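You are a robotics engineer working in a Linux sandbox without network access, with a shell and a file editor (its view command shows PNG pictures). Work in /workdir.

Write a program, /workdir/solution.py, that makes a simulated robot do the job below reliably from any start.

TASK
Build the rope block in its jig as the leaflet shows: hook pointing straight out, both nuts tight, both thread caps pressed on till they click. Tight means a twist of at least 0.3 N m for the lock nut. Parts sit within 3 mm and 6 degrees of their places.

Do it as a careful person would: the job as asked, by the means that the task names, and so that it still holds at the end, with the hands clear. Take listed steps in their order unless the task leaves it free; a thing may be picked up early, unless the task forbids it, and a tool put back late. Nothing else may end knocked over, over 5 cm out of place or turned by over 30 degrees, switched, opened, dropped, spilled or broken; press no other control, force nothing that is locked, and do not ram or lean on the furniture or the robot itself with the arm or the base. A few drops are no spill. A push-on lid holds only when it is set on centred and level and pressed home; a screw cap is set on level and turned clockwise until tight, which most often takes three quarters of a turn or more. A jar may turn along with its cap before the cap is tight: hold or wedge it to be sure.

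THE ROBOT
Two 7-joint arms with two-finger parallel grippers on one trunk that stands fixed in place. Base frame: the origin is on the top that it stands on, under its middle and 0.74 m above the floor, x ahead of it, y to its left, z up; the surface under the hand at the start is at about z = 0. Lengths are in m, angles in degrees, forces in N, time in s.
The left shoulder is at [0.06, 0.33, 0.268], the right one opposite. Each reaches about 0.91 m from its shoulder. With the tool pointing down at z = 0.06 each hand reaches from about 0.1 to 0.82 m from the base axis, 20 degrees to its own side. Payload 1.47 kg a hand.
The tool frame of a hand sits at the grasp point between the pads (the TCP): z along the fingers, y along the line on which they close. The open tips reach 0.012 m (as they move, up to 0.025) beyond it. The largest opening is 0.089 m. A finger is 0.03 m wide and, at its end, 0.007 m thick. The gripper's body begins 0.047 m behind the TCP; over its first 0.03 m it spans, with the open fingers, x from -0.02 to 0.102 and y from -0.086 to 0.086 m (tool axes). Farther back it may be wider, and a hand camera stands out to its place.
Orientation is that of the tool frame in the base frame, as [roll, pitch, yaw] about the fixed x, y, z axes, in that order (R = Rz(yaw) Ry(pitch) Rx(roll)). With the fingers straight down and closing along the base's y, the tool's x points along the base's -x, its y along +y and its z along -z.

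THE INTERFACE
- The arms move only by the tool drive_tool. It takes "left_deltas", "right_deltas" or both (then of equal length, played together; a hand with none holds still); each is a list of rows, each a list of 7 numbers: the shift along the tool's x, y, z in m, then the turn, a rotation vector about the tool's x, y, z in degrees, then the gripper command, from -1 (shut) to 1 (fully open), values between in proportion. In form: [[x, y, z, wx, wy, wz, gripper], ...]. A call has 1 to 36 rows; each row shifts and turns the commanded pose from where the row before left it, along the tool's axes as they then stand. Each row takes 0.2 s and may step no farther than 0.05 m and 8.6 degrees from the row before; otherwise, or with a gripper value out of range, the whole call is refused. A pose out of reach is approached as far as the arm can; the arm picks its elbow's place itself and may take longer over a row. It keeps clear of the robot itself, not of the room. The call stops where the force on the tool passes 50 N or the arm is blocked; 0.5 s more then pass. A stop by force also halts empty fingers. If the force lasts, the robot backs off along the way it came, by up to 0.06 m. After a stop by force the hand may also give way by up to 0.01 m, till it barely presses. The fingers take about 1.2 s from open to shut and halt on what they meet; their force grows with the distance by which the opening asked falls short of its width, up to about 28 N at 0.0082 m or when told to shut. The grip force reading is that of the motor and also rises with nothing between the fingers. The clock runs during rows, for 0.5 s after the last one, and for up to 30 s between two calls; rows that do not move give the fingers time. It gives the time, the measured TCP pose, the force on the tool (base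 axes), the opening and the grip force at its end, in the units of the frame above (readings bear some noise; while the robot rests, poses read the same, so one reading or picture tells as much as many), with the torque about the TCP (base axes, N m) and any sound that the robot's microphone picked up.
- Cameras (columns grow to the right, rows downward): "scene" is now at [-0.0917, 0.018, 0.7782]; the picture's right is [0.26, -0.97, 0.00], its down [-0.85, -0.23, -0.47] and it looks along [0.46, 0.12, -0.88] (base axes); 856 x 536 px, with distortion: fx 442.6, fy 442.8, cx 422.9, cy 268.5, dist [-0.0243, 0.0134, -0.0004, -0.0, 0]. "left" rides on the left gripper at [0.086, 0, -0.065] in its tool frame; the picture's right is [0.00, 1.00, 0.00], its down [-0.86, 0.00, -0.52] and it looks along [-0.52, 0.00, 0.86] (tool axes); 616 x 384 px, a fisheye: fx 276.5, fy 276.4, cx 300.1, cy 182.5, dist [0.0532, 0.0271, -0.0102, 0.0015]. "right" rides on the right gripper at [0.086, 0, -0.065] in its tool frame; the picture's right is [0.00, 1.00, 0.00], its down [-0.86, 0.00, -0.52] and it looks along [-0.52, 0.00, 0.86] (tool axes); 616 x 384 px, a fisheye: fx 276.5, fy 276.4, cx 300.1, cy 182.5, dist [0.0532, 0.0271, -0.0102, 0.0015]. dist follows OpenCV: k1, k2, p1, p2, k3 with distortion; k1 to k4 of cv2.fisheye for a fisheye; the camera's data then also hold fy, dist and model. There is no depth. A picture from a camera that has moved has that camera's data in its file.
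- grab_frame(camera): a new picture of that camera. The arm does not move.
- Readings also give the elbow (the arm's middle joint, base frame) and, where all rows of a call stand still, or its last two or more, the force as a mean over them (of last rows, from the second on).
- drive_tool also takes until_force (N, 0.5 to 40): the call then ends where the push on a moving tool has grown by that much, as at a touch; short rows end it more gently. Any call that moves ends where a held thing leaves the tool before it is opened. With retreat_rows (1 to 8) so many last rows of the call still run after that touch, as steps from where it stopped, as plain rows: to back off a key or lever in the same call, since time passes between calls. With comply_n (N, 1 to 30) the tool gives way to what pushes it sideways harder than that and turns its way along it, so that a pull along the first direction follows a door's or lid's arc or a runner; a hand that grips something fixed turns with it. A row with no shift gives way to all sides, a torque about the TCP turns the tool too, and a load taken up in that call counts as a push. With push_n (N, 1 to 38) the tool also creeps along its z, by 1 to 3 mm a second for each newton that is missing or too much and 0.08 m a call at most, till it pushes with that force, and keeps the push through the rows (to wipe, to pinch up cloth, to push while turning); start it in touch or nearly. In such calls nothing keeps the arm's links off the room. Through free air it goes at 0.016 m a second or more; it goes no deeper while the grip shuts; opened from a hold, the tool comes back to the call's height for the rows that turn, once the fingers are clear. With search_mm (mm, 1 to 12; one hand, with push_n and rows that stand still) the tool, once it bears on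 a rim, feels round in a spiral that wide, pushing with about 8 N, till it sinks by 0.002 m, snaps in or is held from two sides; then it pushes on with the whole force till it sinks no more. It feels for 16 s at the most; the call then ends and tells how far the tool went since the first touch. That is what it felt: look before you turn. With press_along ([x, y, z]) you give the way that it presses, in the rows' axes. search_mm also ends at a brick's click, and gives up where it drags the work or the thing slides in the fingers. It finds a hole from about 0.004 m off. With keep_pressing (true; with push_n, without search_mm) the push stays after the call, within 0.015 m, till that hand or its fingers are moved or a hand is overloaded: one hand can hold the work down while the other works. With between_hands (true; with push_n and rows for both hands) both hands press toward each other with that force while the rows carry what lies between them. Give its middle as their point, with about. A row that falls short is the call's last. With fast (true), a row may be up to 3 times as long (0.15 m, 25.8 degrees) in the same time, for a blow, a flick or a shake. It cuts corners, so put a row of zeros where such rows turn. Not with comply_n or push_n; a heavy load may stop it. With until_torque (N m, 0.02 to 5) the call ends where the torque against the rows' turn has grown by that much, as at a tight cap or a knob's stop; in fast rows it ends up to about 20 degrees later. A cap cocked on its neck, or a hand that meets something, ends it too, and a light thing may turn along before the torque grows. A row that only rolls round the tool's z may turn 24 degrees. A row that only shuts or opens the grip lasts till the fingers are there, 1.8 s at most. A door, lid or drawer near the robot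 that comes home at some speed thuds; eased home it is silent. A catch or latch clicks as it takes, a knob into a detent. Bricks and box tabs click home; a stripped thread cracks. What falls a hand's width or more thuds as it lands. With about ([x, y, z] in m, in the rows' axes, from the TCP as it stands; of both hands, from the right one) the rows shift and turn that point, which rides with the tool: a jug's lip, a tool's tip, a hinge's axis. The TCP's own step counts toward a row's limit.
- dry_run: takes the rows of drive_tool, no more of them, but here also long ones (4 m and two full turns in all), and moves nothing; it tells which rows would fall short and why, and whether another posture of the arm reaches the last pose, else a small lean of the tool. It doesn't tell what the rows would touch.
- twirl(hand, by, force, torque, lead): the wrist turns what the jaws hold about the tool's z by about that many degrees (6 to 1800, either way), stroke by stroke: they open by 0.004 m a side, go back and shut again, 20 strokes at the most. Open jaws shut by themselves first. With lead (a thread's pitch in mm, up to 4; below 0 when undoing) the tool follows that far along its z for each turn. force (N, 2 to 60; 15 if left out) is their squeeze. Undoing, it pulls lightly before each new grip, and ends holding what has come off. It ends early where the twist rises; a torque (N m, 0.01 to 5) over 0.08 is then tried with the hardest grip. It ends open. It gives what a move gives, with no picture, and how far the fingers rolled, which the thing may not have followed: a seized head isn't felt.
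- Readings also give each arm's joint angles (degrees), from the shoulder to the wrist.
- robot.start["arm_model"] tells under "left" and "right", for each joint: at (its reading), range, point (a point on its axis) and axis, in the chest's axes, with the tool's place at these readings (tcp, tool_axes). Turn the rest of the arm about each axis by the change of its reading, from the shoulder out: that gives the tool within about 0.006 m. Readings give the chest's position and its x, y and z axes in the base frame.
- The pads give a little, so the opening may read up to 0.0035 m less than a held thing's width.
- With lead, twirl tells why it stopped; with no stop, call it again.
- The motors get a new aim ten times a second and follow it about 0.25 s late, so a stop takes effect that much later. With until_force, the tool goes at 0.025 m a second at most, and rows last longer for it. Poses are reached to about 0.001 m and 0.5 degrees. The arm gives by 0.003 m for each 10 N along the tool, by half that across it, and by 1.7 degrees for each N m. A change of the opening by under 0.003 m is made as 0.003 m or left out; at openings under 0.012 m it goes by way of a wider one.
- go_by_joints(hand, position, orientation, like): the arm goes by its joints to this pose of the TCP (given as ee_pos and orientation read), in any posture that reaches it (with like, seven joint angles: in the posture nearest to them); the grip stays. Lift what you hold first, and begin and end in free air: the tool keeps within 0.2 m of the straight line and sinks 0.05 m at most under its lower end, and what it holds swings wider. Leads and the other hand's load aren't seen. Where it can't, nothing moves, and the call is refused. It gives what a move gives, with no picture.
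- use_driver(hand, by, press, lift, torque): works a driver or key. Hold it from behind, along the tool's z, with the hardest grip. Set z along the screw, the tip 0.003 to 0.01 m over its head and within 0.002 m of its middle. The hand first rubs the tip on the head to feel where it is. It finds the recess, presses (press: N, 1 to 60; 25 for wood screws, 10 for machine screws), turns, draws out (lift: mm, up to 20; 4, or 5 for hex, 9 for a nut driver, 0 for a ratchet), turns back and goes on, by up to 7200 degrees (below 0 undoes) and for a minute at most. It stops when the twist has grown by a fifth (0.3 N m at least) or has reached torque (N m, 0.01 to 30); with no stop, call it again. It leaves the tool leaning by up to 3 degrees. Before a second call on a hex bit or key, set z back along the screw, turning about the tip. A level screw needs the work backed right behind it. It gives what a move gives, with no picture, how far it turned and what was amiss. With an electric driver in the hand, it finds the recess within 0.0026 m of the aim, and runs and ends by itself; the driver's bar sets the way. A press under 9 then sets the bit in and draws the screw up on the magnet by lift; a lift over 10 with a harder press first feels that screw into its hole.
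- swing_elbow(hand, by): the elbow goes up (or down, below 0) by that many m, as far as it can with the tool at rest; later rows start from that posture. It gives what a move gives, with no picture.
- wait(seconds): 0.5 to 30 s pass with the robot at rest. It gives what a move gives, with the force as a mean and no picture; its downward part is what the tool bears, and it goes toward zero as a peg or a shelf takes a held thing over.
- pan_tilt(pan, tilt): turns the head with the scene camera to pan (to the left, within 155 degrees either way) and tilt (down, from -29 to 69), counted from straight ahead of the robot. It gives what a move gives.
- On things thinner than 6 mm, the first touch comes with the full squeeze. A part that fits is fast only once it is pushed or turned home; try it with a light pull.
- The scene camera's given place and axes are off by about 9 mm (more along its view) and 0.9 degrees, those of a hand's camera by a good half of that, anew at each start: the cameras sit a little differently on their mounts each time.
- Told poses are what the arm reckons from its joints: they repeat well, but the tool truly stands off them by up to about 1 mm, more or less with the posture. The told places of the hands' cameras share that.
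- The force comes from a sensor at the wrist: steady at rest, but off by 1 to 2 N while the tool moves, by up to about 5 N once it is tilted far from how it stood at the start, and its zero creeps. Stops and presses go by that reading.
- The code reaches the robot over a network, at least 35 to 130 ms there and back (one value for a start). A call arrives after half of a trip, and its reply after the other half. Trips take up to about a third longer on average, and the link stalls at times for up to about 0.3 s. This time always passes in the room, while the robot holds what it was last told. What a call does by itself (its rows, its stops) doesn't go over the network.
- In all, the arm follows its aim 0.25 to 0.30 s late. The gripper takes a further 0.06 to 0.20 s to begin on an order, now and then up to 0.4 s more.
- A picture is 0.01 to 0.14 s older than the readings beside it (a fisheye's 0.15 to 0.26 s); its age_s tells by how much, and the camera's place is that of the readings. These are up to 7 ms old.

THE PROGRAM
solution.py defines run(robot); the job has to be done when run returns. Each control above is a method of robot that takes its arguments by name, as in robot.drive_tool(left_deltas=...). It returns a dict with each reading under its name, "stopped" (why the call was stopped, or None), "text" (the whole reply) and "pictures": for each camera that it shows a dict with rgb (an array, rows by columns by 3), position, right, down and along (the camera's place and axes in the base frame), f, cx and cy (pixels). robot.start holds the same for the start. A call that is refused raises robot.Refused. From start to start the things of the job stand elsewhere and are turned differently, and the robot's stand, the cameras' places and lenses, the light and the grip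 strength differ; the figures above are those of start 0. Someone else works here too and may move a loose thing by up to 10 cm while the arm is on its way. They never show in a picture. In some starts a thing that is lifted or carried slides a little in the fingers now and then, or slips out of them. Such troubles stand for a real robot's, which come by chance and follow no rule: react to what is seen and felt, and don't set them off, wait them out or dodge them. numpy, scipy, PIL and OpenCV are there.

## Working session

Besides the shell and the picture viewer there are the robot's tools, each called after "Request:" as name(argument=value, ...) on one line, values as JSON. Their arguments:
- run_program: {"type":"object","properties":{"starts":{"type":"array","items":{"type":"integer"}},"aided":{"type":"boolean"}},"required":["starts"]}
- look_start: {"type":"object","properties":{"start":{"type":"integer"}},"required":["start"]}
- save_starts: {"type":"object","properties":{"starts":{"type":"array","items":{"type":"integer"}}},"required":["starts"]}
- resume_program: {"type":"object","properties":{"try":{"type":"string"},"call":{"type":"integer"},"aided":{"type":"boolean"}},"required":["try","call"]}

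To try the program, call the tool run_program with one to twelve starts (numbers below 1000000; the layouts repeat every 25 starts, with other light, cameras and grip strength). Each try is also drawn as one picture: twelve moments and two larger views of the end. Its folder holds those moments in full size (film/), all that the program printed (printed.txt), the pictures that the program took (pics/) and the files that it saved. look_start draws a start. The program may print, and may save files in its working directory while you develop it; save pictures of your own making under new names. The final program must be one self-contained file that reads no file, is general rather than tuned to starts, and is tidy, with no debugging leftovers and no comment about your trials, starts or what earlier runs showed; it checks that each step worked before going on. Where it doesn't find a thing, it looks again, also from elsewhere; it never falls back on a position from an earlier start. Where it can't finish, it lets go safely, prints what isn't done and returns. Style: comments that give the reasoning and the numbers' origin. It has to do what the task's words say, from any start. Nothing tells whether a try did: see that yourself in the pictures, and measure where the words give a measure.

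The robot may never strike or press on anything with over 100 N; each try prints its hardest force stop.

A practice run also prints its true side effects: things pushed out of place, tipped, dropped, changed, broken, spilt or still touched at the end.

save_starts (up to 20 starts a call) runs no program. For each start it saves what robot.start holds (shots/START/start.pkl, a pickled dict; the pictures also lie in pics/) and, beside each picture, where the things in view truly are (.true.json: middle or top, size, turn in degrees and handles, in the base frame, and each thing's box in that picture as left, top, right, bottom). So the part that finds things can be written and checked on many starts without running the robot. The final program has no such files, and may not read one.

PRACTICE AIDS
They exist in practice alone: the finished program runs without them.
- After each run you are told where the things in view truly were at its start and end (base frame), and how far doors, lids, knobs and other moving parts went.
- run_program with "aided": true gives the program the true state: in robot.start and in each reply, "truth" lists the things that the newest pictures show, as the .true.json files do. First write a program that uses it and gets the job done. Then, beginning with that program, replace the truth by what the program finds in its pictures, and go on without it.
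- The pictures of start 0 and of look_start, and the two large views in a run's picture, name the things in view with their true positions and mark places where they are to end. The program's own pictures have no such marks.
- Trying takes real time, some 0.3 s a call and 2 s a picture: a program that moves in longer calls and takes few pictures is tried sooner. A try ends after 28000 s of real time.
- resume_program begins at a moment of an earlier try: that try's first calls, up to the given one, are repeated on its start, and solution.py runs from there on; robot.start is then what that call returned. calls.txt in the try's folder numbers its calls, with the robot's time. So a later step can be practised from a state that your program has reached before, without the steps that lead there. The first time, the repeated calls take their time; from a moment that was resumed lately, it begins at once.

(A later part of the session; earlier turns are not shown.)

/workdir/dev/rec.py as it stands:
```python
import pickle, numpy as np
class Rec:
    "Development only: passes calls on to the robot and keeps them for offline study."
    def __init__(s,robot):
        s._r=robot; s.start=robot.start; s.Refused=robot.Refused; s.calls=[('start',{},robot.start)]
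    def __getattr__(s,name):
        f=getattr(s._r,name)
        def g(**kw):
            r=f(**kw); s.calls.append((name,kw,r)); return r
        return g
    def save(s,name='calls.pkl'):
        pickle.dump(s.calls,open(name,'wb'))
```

```bash
cd /workdir; rm dev/faults.txt; cat dev/wrap.py dev/devsol.py dev/res.py dev/t12.py; time python3 dev/t12.py 2>&1 | tail -30
```

```text
"""Development harness: records calls and logs what the program does."""
import sys,time,pickle,traceback; sys.path.insert(0,'/workdir/dev')
import prog, numpy as np
from prog import *
from rec import Rec
LOG=[]; FITS=[]; STATE=[]
def main(robot,job_hook=None):
    R=Rec(robot)
    def now():
        return next((r['time'] for n,k,r in R.calls[::-1] if 'time' in r),0)
    def log(*a): LOG.append(f'[{len(R.calls)-1} {now():.0f}s] '+' '.join(str(x) for x in a))
    def say(*a): log('!!',*a); str(a[0]).startswith(('Stop','Trace','The ')) and print(str(a[0])[-200:])
    prog.print=say; prog.log=log
    def after(cls,name,fmt):
        f=getattr(cls,name)
        def g(*a,**k):
            r=f(*a,**k); s=fmt(r,*a,**k)
            if s is not None: log(name,s)
            return r
        setattr(cls,name,g)
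    def pol(h,p): return np.round(h.polar(p)*[100,1,100,1,1]).astype(int).tolist()
    fl=prog.fit_level; lc=prog.locate; first=[None]
    def locate(views,masks,edges,pose,*a):
        first[0]=pose; return lc(views,masks,edges,pose,*a)
    prog.locate=locate
    def fit_level(views,masks,edges,pose,*a,**k):
        p,q=fl(views,masks,edges,pose,*a,**k); pose=first[0] or pose; first[0]=None; d=compose(invert(pose),p); who=sys._getframe(1)
        while who.f_code.co_name.startswith(('<','locate')) or who.f_code.co_name.startswith('fit'): who=who.f_back
        log('   fit',who.f_code.co_name,(d[0][:2]*1e3).round(2),round(bearing(d[1][:,0]),1),'q',round(q,2))
        FITS.append(dict(who=who.f_code.co_name,line=len(LOG)-1,calls=[v.call for v in views],pose=p,start=pose,q=q,px=[v.project(apply(p,edges(apply(invert(p),v.camera()[0]))[0])) for v in views],masks=[m>0 for m in masks]))
        return p,q
    prog.fit_level=fit_level
    lk=Hand.look
    def look(h):
        v=lk(h); v.call=len(R.calls)-1; return v
    Hand.look=look
    after(prog,'calibrate',lambda r,v,j:f'{len(v)} {r[0][0].round(4)} {bearing(r[0][1][:,0]):.2f} q {r[1]:.2f}')
    after(Job,'survey',lambda r,j:[(p.kind.name[:5],*p.pose[0][:2].round(3).tolist(),round(float(p.score),2)) for p in j.bench.loose])
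    after(Job,'choose',lambda r,j,s:r and f'{s.kind.name} {r[1].pose[0][:2].round(3)}{" TILT"+str(r[1].tilt) if r[1].tilt else ""}{" stray" if r[1].stray else ""} {r[0].name}{r[0].flip or ""} {pol(r[0],compose(r[1].pose,r[2]))}')
    after(Job,'drag',lambda r,j,p,s:f'{p.kind.name} {p.pose[0].round(3)} {r}')
    after(Job,'look_at',lambda r,j,s:f'{np.round(s,2)} {r is not None}')
    after(Job,'set_down',lambda r,j,*a:j.bench.loose[-1].pose[0].round(3))
    after(Job,'feel_for_hole',lambda r,j,h,s:f'{r}')
    after(Hand,'lower',lambda r,h,g,f,*a:f'{r*1e3:.1f} F{h.reading("ft_force")} M{h.reading("moment")}')
    after(Hand,'grip',lambda r,h,o:f'{r*1e3:.1f}' if o==0 else None)
    after(Job,'seated',lambda r,j,h,s,*a:f'{s.name()} {r}')
    after(Job,'tamp',lambda r,*a:f'{r}')
    after(Mover,'climb',lambda r,m,h,*a:f'{pol(h,h.aim)}')
    after(Job,'twist',lambda r,*a:f'{r:.2f}')
    do=Job.put_on
    def do2(j,step):
        log('=====',step.name())
        STATE.append(dict(call=len(R.calls)-1,steps=len(j.steps),mounts=[h.mount for h in j.hands],hues=[h.table_hue for h in j.hands],aims=[h.aim for h in j.hands],openings=[h.opening for h in j.hands],active=j.mover.active and j.mover.active.name,
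            bench={k:getattr(j.bench,k) for k in('leaflet','walls','rack','spanner','jig','plate')},loose=[(p.kind.name,p.pose,p.score) for p in j.bench.loose]))
        return do(j,step)
    Job.put_on=do2
    import os
    if os.path.exists('/workdir/dev/faults.txt'):       # drops on purpose, to test the recovery
        P=float(open('/workdir/dev/faults.txt').read()); rng=np.random.default_rng(int(robot.start['pictures']['scene']['rgb'].sum())); armed=[False,0]
        pk=Job.pick; dr=Mover.drive; la=Job.look_again
        def pick(j,step):
            h=pk(j,step); armed[:]=True,len(R.calls); return h
        def look_again(j,*a):
            if armed[1] and len(R.calls)-armed[1]>170: raise Stuck('harness: no pick for long')
            return la(j,*a)
        def drive(m,hand,poses,then=()):
            go,armed[0]=armed[0],False
            if go and sys._getframe(1).f_code.co_name=='carry' and rng.random()<P and len(poses)<36 and hand.can_follow(poses):
                way=(list(poses)+[poses[-1]]*3)[:rng.integers(0,len(poses))+3]; rows=hand.rows(way)
                for r in rows[-3:]: r[6]=2*(hand.reading('grip_width')+.009)/.089-1
                hand.reply=R.drive_tool(**{hand.name+'_deltas':rows}); hand.aim=hand.pose() if hand.reply['stopped'] else way[-1]
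                hand.grip(0.0); raise Trouble(f'INJECTED drop at {hand.aim[0].round(3)}')
            return dr(m,hand,poses,then)
        Job.pick=pick; Mover.drive=drive; Job.look_again=look_again
    t0=time.process_time()
    try: (job_hook or prog.run)(R)
    except Exception: say(traceback.format_exc()[-900:])
    finally:
        for i,(n,k,r) in enumerate(R.calls):
            if n=='twirl' or 'heard' in r: LOG.append(f'#{i} {n} {r.get("fingers rolled")} {r.get("heard")} {(r.get("stopped") or "")[:75]}')
        LOG.append(f'cpu {time.process_time()-t0:.0f}')
        R.save(); open('log.txt','w').write('\n'.join(LOG)+'\n'); pickle.dump((FITS,STATE),open('fits.pkl','wb'))
import sys; sys.path.insert(0,'/workdir/dev')
import wrap
def run(robot): wrap.main(robot)
"""Goes on with a recorded try from the beginning of step k, with the present program."""
import wrap as harness
from rv import *
def resume(robot,run,k,then=None):
    d,calls,fits,state=open_run(run); H,V=views(calls,state,state[0]['call']+1)
    def hook(R):
        j=job_at(calls,state,k); j.robot=R; built=j.bench.built; j.bench.built=[]
        j.chart=Map(*TABLE,.00125)
        for v in list(V.values())[:26]: j.chart.add(v,j.bench.screens())
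        j.bench.built=built
        for h,hue in zip(j.hands,state[k]['hues']): h.robot=R; h.reply=R.start; h.table_hue=hue
        if then: return then(j)
        j.get_ready=j.survey=lambda:None; J=prog.Job; prog.Job=lambda r:j; prog.run(R)
    harness.main(robot,hook)
if __name__=='__main__':
    d,calls,fits,state=open_run(sys.argv[1]); print([(k,STEPS[k].kind.name[:5],s['call']) for k,s in enumerate(state)])
# offline check of the planner on all layouts, from the truth
from t7 import *
from lay import layout
import time,sys
start=pickle.load(open('/workdir/shots/0/start.pkl','rb'))
def make(L):
    T=layout(L); j=Job(Fake(start)); b=j.bench
    t=([t for t in T if 'pinned' in t['name']] or [dict(centre={12:(.3,-.046),18:(.25,.004)}.get(L),yaw=-90)])[0]; b.jig=b.plate=flat_pose(np.array(t['centre'][:2])-.016*heading(t['yaw']),0,t['yaw'])
    lf=[t for t in T if 'leaf' in t['name']]
    if lf: t=lf[0]; b.set_leaflet(flat_pose(np.array(t['centre'][:2])-.0965*heading(t['yaw']+90),0,t['yaw']))
    b.loose=[Part(*true_pose(t)) for t in T if t['name'][:6] in K]; b.set_rack()
    c=apply(b.jig,[.42,.03,0])[:2]; b.set_spanner(np.array([c+u*b.jig[1][:2,1] for u in(-.04,0,.04)]))
    j.chart=Map(*TABLE,.01); j.chart.weight[:]=1; j.chart.total[:]=1
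    return j
if __name__=='__main__':
  for L in map(int,sys.argv[1:]) if sys.argv[1:] else range(25):
    j=make(L); b=j.bench; o=[]; t0=time.time()
    if b.walls: o.append(f'wall {min(b.walls[0].distance(p.pose[0][None])[0] for p in b.loose):.2f} ')
    for s in STEPS:
        try:
            c=j.choose(s)
            if not c:
                if not b.lying(s.kind): raise Trouble('no '+s.kind.name)
                p=b.lying(s.kind)[0]; sh=j.better_place(p,s); o.append(f'<DRAG {s.kind.name} {sh and (sh[0]-p.pose[0]).round(2)}>')
                if sh is None: raise Trouble('stuck')
                p.pose=sh; c=j.choose(s)
            h,p,g=c; pose=compose(p.pose,g); P=h.polar(pose); gap=b.clearance(h,pose,s.kind.opening(),b.obstacles(h,p)); b.loose.remove(p)
            d=j.seat_pose(h,s,g) is not None
            if not d: h.aim=raised(pose,.045); j.held=Part(s.kind,invert(g)); next(j.spare_places(h,s))
            o.append((h.name[0].upper() if h.flip else h.name[0])+(f'[{s.kind.name[:6]} r{P[0]:.2f} roll{P[3]:.0f} lean{P[4]:.0f} gap{gap*1e3:.0f}{"" if d else " RELAY"}]' if abs(P[4])>1 or not d or (gap<.004 and not s.kind.foot) else ''))
        except Trouble as e: o.append(f'<{e}>')
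        b.built.append(Part(s.kind,flat_pose((s.x,0),s.seat)))
    print(L,round(time.time()-t0),''.join(o))
0 11 wall 0.30 llrr[brass  r0.56 roll-156 lean10 gap5]l[sheave r0.21 roll4 lean10 gap20]l[hook r0.33 roll-5 lean0 gap20 RELAY]rl[spacer r0.20 roll-1 lean10 gap20]L[sheave r0.17 roll-5 lean0 gap20 RELAY]rrlrl
1 11 wall 0.29 llrllr<DRAG divider plate [0.07 0.   0.  ]>rrlrlrrr
2 7 wall 0.29 rrlrr[sheave r0.77 roll-22 lean-30 gap12 RELAY]lrll[sheave r0.82 roll-2 lean-40 gap20 RELAY]lrr[lock n r0.74 roll6 lean-12 gap20]lr[thread r0.33 roll-117 lean-12 gap9]
3 11 wall 0.31 llrL[brass  r0.12 roll-2 lean10 gap8 RELAY]llrL[spacer r0.12 roll-6 lean10 gap9 RELAY]l[sheave r0.19 roll4 lean10 gap11]rlrll
4 11 wall 0.15 rlrL[brass  r0.14 roll3 lean0 gap12 RELAY]l[sheave r0.18 roll8 lean10 gap20]lrlr[sheave r0.52 roll155 lean10 gap18]rllll
5 11 rlrl[brass  r0.19 roll-4 lean10 gap20]l[sheave r0.18 roll-2 lean10 gap20]l<DRAG divider plate [0.07 0.   0.  ]>rrL[sheave r0.11 roll-1 lean20 gap8 RELAY]rrrlR[thread r0.13 roll-2 lean0 gap9 RELAY]
6 12 wall 0.27 llrlllrl[spacer r0.34 roll-113 lean-6 gap5]L[sheave r0.12 roll-1 lean10 gap9 RELAY]rrlrl
7 13 wall 0.30 lrrll[sheave r0.20 roll-2 lean10 gap20]l<DRAG divider plate [0.07 0.   0.  ]>rrl[sheave r0.17 roll7 lean10 gap20]rlrrr
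8 11 wall 0.29 llrll[sheave r0.20 roll1 lean10 gap20]l<DRAG divider plate [0.07 0.   0.  ]>rl[spacer r0.34 roll81 lean10 gap9]r[sheave r0.53 roll-122 lean10 gap12]rrlrr
9 12 wall 0.30 rrl[divide r0.71 roll24 lean-6 gap6]l[brass  r0.38 roll2 lean10 gap20]lR[hook r0.20 roll83 lean0 gap20 RELAY]r[divide r0.71 roll-26 lean-6 gap6]rrlrrlr
10 12 wall 0.28 llrlll<DRAG divider plate [0.07 0.   0.  ]>rL[spacer r0.12 roll-1 lean10 gap7 RELAY]l[sheave r0.21 roll7 lean10 gap20]rrlrl
11 11 wall 0.28 llrlll<DRAG divider plate [0.07 0.   0.  ]>rlL[sheave r0.17 roll-0 lean0 gap20 RELAY]rlrrr
12 11 wall 0.22 llrl[brass  r0.19 roll-3 lean10 gap15]ll<DRAG divider plate [0.07 0.   0.  ]>rrlrrL[lock n r0.15 roll25 lean0 gap8 RELAY]rr
13 11 llrlll<DRAG divider plate [0.07 0.   0.  ]>rl[spacer r0.18 roll-5 lean10 gap20]lrllrr
14 13 wall 0.26 llrlll<DRAG divider plate [0.07 0.   0.  ]>rlrrrr[lock n r0.19 roll5 lean10 gap5]rl
15 12 wall 0.17 llrlllrl[spacer r0.18 roll-5 lean10 gap20]L[sheave r0.12 roll3 lean10 gap11 RELAY]rrrrl
16 12 wall 0.23 rrrrrrl[divide r0.71 roll21 lean-6 gap6]rR[sheave r0.12 roll-2 lean20 gap17 RELAY]lrL[lock n r0.13 roll-23 lean20 gap10 RELAY]rl
17 10 wall 0.26 lrrll[sheave r0.20 roll-4 lean10 gap20]l<DRAG divider plate [0.07 0.   0.  ]>rl[spacer r0.11 roll5 lean28 gap1 RELAY]r[sheave r0.52 roll-146 lean10 gap19]rll[lock n r0.21 roll27 lean10 gap20]lr
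18 12 wall 0.29 llrL[brass  r0.13 roll-5 lean0 gap6 RELAY]rl[hook r0.38 roll10 lean0 gap20 RELAY]<DRAG divider plate [0.07 0.   0.  ]>rlL[sheave r0.16 roll4 lean0 gap20 RELAY]rrlrr
19 11 wall 0.28 llrlll[hook r0.42 roll5 lean-12 gap10]<DRAG divider plate [0.07 0.   0.  ]>rL[spacer r0.12 roll-0 lean20 gap11 RELAY]lrrrll
20 11 llrrlr<DRAG divider plate [0.07 0.   0.  ]>rrlrl<DRAG lock nut [ 0.06 -0.04  0.  ]>rrl
21 9 llrrrr<DRAG divider plate [0.07 0.   0.  ]>rl[spacer r0.21 roll2 lean10 gap20]r[sheave r0.53 roll-137 lean10 gap16]rrrlr
22 10 wall 0.31 rlrlllr[divide r0.20 roll70 lean10 gap6]ll[sheave r0.20 roll-3 lean10 gap20]rllll
23 10 wall 0.27 rlrlL[sheave r0.16 roll-6 lean0 gap18 RELAY]l<DRAG divider plate [0.07 0.   0.  ]>rlL[sheave r0.15 roll0 lean0 gap8 RELAY]rrllr
24 10 wall 0.22 llrll[sheave r0.21 roll3 lean10 gap20]lrlL[sheave r0.15 roll5 lean0 gap13 RELAY]rrlll
real	4m33.126s
user	4m33.102s
sys	0m0.056s
```

```bash
cd /workdir; ls runs | tail -30; for d in runs/03[5-9]* runs/04*; do [ -f $d/log.txt ] && awk '/=====/{if(n)printf "%s ",n; n=0} /\] twist/{n++} END{print ""}' $d/log.txt; done | tr '\n' '|'; echo; cat dev/rv.py; grep -n "INJECTED\|=====" runs/042_start903/log.txt | head -30 | cut -c1-150
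```

```text
034_start508
034_start516
034_start517
034_start518
035_start601
035_start605
036_start601
036_start605
037_start601
037_start614
038_start500
038_start507
038_start516
038_start702
038_start703
038_start709
038_start710
038_start715
038_start719
038_start724
039_start516
040_start719
041_start816
041_start821
042_start900
042_start901
042_start902
042_start903
042_start904
042_start905
||||1 1 |1 1 |1 |1 1 |1 1 |1 1 |1 1 |1 1 ||1 1 ||1 1 |||||1 1 |
"""Rebuilds hands and views of a run made with the harness."""
from data import *
import sys
def open_run(run):
    d=sorted(glob.glob(f'/workdir/runs/{run}'))[-1]
    calls=pickle.load(open(d+'/calls.pkl','rb')); fits,state=pickle.load(open(d+'/fits.pkl','rb'))
    return d,calls,fits,state
def views(calls,state=None,upto=10**9):
    rb=Fake(calls[0][2]); H={n:Hand(rb,n) for n in('left','right')}; V={}
    if state:
        for h,m in zip(H.values(),state[0]['mounts']): h.mount=m
    for i,(n,k,r) in enumerate(calls[:upto]):
        if 'left_ee_pos' in r:
            for h in H.values(): h.reply=r
        if n=='grab_frame':
            p=r['pictures'][k['camera']]; v=V[i]=View(H[k['camera']],p); v.call=i; v.truth=r.get('truth',[]); v.pic=p
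    return H,V
def crops(calls,f,size=380,label=''):
    out=[]
    for c,px,m in zip(f['calls'],f['px'],f['masks']):
        rgb=list(calls[c][2]['pictures'].values())[0]['rgb']
        if not len(px): continue
        mid=(px.min(0)+px.max(0))/2; s=min(6,size/(np.ptp(px,axis=0).max()+40))
        M=np.array([[s,0,size/2-s*mid[0]],[0,s,size/2-s*mid[1]]]); im=cv2.warpAffine(rgb,M,(size,size),flags=cv2.INTER_CUBIC)
        for p,ok in zip(px,sample(m.astype(np.float32),px)>.5): cv2.circle(im,tuple(np.round(M@[*p,1]).astype(int)),1,(0,255,255) if ok else (255,0,255),-1)
        cv2.putText(im,f"{label}{c} {f['who'][-8:]} {f['q']:.2f}",(3,14),0,.5,(255,255,0)); out.append(im)
    return out
def job_at(calls,state,k=0):
    st=state[k]; j=Job(Fake(calls[0][2]))
    for h,m,a,o in zip(j.hands,st['mounts'],st['aims'],st['openings']): h.mount,h.aim,h.opening=m,a,o
    for key,v in st['bench'].items(): setattr(j.bench,key,v)
    KS={s.kind.name:s.kind for s in STEPS}
    j.bench.loose=[Part(KS[n],p,s) for n,p,s in st['loose']]; done=len(STEPS)-st['steps']
    j.steps=STEPS[done:]; j.bench.built=[Part(s.kind,flat_pose((s.x,0),s.seat)) for s in STEPS[:done]]
    j.mover.active=next((h for h in j.hands if h.name==st['active']),None)
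    return j
def why(j,h,pose,op,solids,load=None):
    b=j.bench
    if not h.reaches(pose): return 'reach'
    m=min((b.clearance(h,pose,op,[s],load),i) for i,s in enumerate(solids)); s=solids[m[1]]
    return f'gap {m[0]*1e3:.1f} arm {b.clearance(h,pose,op,[])*1e3:.1f} at {s.pose[0].round(3)} ext {s.extent.round(3)}'
5:[105 138s] ===== spacer on the hook pin at 12 mm
15:[135 192s] ===== sheave on the main pin at 12 mm
38:[180 262s] ===== divider plate on the main pin at 28 mm
51:[213 312s] ===== brass bush on the hook pin at 32 mm
83:[289 428s] ===== sheave on the main pin at 32 mm
93:[318 474s] ===== hook on the hook pin at 32 mm
99:[333 494s] !! hook on the hook pin at 32 mm: INJECTED drop at [0.431 0.199 0.115]
108:[355 520s] !! hook on the hook pin at 32 mm: INJECTED drop at [0.341 0.049 0.161]
```

```bash
cd /workdir; cat src/b_view.py
```

```text
# --------------------------------------------------------------------------
# Pictures
# --------------------------------------------------------------------------

def finger_boxes(opening):
    """Both fingers as boxes in the tool's frame (low corner, high corner).

    Seen by the hand's own camera, a finger is 8 mm thick for its last 17 mm and 12 mm
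    up to 42 mm; above that its links flare out to the body.
    """
    tip, inner = tip_reach(opening), opening / 2
    boxes = []
    for low, high, thickness in ((0, 0.017, 0.008), (0.017, 0.042, 0.012),
                                 (0.042, 0.054, 0.024), (0.054, 0.072, 0.042)):
        outer = min(inner + thickness, 0.086)
        boxes.append(((-0.0155, inner, tip - high), (0.0155, outer, tip - low)))
        boxes.append(((-0.0155, -outer, tip - high), (0.0155, -inner, tip - low)))
    return boxes


def box_points(low, high, spacing):
    """Points on the surface of a box, about `spacing` apart."""
    axes = [np.linspace(a, b, max(2, math.ceil((b - a) / spacing) + 1)) for a, b in zip(low, high)]
    grid = np.stack(np.meshgrid(*axes), -1).reshape(-1, 3)
    return grid[(np.isclose(grid, low) | np.isclose(grid, high)).any(1)]


def sample(image, pixels):
    """The image's values at pixels given as (..., 2); beyond the border, the border's."""
    at = pixels.reshape(len(pixels), -1, 2).astype(np.float32)
    values = cv2.remap(image, at, None, cv2.INTER_LINEAR, borderMode=cv2.BORDER_REPLICATE)
    return values.reshape(pixels.shape[:-1] + image.shape[2:])


class View:
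    """One fisheye picture of a hand camera with the tool's pose at that moment."""

    def __init__(self, hand, picture):
        self.hand, self.tool, self.opening = hand, hand.pose(), hand.reading("grip_width")
        self.focal = np.array([picture["f"], picture["fy"]], float)
        self.middle = np.array([picture["cx"], picture["cy"]], float)
        self.distortion = np.array(picture["dist"], float)
        self.rgb = cv2.GaussianBlur(picture["rgb"].astype(np.float32), (0, 0), 0.7)
        self.tone = self.against_table()

    def camera(self, mount=None):
        return compose(self.tool, mount or self.hand.mount)

    def project(self, points, mount=None):
        """Pixels (column, row) of points in the base frame; the model is that of cv2.fisheye."""
        q = apply(invert(self.camera(mount)), points)
        radius = np.maximum(np.hypot(q[..., 0], q[..., 1]), 1e-9)
        angle = np.minimum(np.arctan2(radius, q[..., 2]), 1.4)      # the lens ends before 80 degrees
        bent = angle * np.polyval([*self.distortion[::-1], 1.0], angle ** 2)
        return q[..., :2] * (bent / radius)[..., None] * self.focal + self.middle

    def against_table(self):
        """The picture divided by the table's colour around each place.

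        Exposure, colour cast and shading differ from camera to camera; this way the green
        table reads (1, 1, 1) everywhere and every part has a fixed colour.
        """
        rgb = self.rgb + 4.0                                       # keeps black pixels finite
        red, blue = np.log(rgb[..., 0] / rgb[..., 1]), np.log(rgb[..., 2] / rgb[..., 1])
        # Only the ground in front of the robot is sampled, since the wall is greenish too.
        ground = np.stack(np.meshgrid(np.arange(0, 0.75, 0.005), np.arange(-0.4, 0.45, 0.005), [0.0]), -1)
        column, row = np.round(self.project(ground.reshape(-1, 3))).astype(int).T
        seen = (row >= 0) & (row < rgb.shape[0]) & (column >= 0) & (column < rgb.shape[1])
        a, b = red[row[seen], column[seen]], blue[row[seen], column[seen]]
        green = (a + b < -0.18) & (a < 0.12) & (b > -0.6)
        if green.sum() > 150:
            self.hand.table_hue = np.median(a[green]), np.median(b[green])
        a, b = self.hand.table_hue
        table = (np.hypot(red - a, blue - b) < 0.07) & (rgb[..., 1] > 45)
        small = [cv2.resize(image.astype(np.float32), None, fx=0.125, fy=0.125, interpolation=cv2.INTER_AREA)
                 for image in (table * rgb[..., 1], table)]
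        overall = small[0].sum() / small[1].sum() if table.any() else 125.0
        light, weight = (cv2.GaussianBlur(image, (0, 0), 3) for image in small)
        level = cv2.resize((light + 0.01 * overall) / (weight + 0.01), rgb.shape[1::-1])
        return rgb / (level[..., None] * np.exp([a, 0.0, b]).astype(np.float32))

    def unhidden(self, solids=(), margin=3):
        """Mask of the pixels that neither the fingers nor the given convex point sets cover."""
        mask = np.zeros(self.rgb.shape[:2], np.uint8)
        fingers = [apply(self.tool, box_points(*box, 0.015)) for box in finger_boxes(self.opening)]
        for points in [*fingers, *solids]:
            points = points[apply(invert(self.camera()), points)[:, 2] > 0]      # those before the lens
            if len(points):
                cv2.fillConvexPoly(mask, cv2.convexHull(np.round(self.project(points)).astype(np.int32)), 1)
        mask = cv2.dilate(mask, np.ones((2 * margin + 1,) * 2, np.uint8))
        mask[:3], mask[-40:], mask[:, :25], mask[:, -25:] = 1, 1, 1, 1   # the rim, and the hand's body
        return (1 - mask).astype(np.float32)

    def trace(self, pose, points, tangents, mount=None):
        """Pixels and unit normals of edge points that are given in a shape's frame."""
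        pixels = self.project(apply(pose, points), mount)
        along = self.project(apply(pose, points + 1e-4 * tangents), mount) - pixels
        return pixels, along[:, ::-1] * [1, -1] / (np.linalg.norm(along, axis=1)[:, None] + 1e-12)

    def slope(self, pixels, normals):
        """How fast the colour changes across an edge, in grey levels a pixel."""
        return sample(self.rgb, pixels + 0.5 * normals) - sample(self.rgb, pixels - 0.5 * normals)

    def edges_near(self, pixels, normals, window):
        """Offset along each normal to the nearest strong colour edge, and that edge's strength."""
        steps = np.arange(-2.5 * window, 2.5 * window + 0.1, 0.25)
        along = normals[:, ::-1] * [1, -1]
        line = pixels[:, None] + normals[:, None] * steps[:, None]
        slope = sum(self.slope(line + k * along[:, None], normals[:, None]) for k in (-1, 0, 1))
        slope = np.linalg.norm(slope, axis=-1) / 3
        peak = np.zeros_like(slope, bool)
        peak[:, 1:-1] = (slope[:, 1:-1] >= slope[:, :-2]) & (slope[:, 1:-1] >= slope[:, 2:])
        merit = peak * np.sqrt(slope) * np.exp(-0.5 * (steps / window) ** 2)
        best = np.clip(merit.argmax(1), 2, len(steps) - 3)
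        before, top, after = (slope[np.arange(len(best)), best + k] for k in (-2, 0, 2))
        fine = np.clip(0.25 * (after - before) / np.maximum(2 * top - before - after, 1e-6), -0.25, 0.25)
        return steps[best] + fine, top * peak.any(1)


def fit_edges(views, masks, outline, place, spread, windows=(4.0, 2.0, 1.2, 1.0)):
    """Fits a shape's edges to pictures.

    The unknowns x start at 0 and are expected within `spread`. `place(x)` gives the shape's
    pose and the camera's mount (None for the known one); `outline(x, eye)` gives edge points
    and tangents in the shape's frame for a camera at `eye`. Returns x and the share of the
    edge points that found an edge within a pixel.
    """
    spread = np.array(spread, float)
    x = np.zeros(len(spread))
    for window in windows:
        marks = []
        pose, mount = place(x)
        for view, mask in zip(views, masks):
            eye = apply(invert(pose), view.camera(mount)[0])
            points, tangents = outline(x, eye)
            if not len(points):
                continue
            pixels, normals = view.trace(pose, points, tangents, mount)
            keep = sample(mask, pixels) > 0.5
            if keep.any():
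                offset, strength = view.edges_near(pixels[keep], normals[keep], window)
                # Grain gives slopes up to about 3 grey levels a pixel; 12 is a clean edge.
                marks.append((view, eye, keep, pixels[keep] + offset[:, None] * normals[keep],
                              normals[keep], np.clip((strength - 3) / 9, 0, 1)))
        if not marks:
            return x, 0.0
        weights = np.concatenate([mark[-1] for mark in marks])

        def misses(x):
            pose, mount = place(x)
            return np.concatenate([
                ((view.project(apply(pose, outline(x, eye)[0][keep]), mount) - found) * normals).sum(1)
                for view, eye, keep, found, normals, _ in marks])

        x = spread * least_squares(lambda u: np.r_[misses(u * spread) * weights, 0.5 * u], x / spread,
                                   loss="cauchy", f_scale=0.4 * window, max_nfev=15).x
    return x, float(np.mean((np.abs(misses(x)) < 1.0) & (weights > 0.15)))
```

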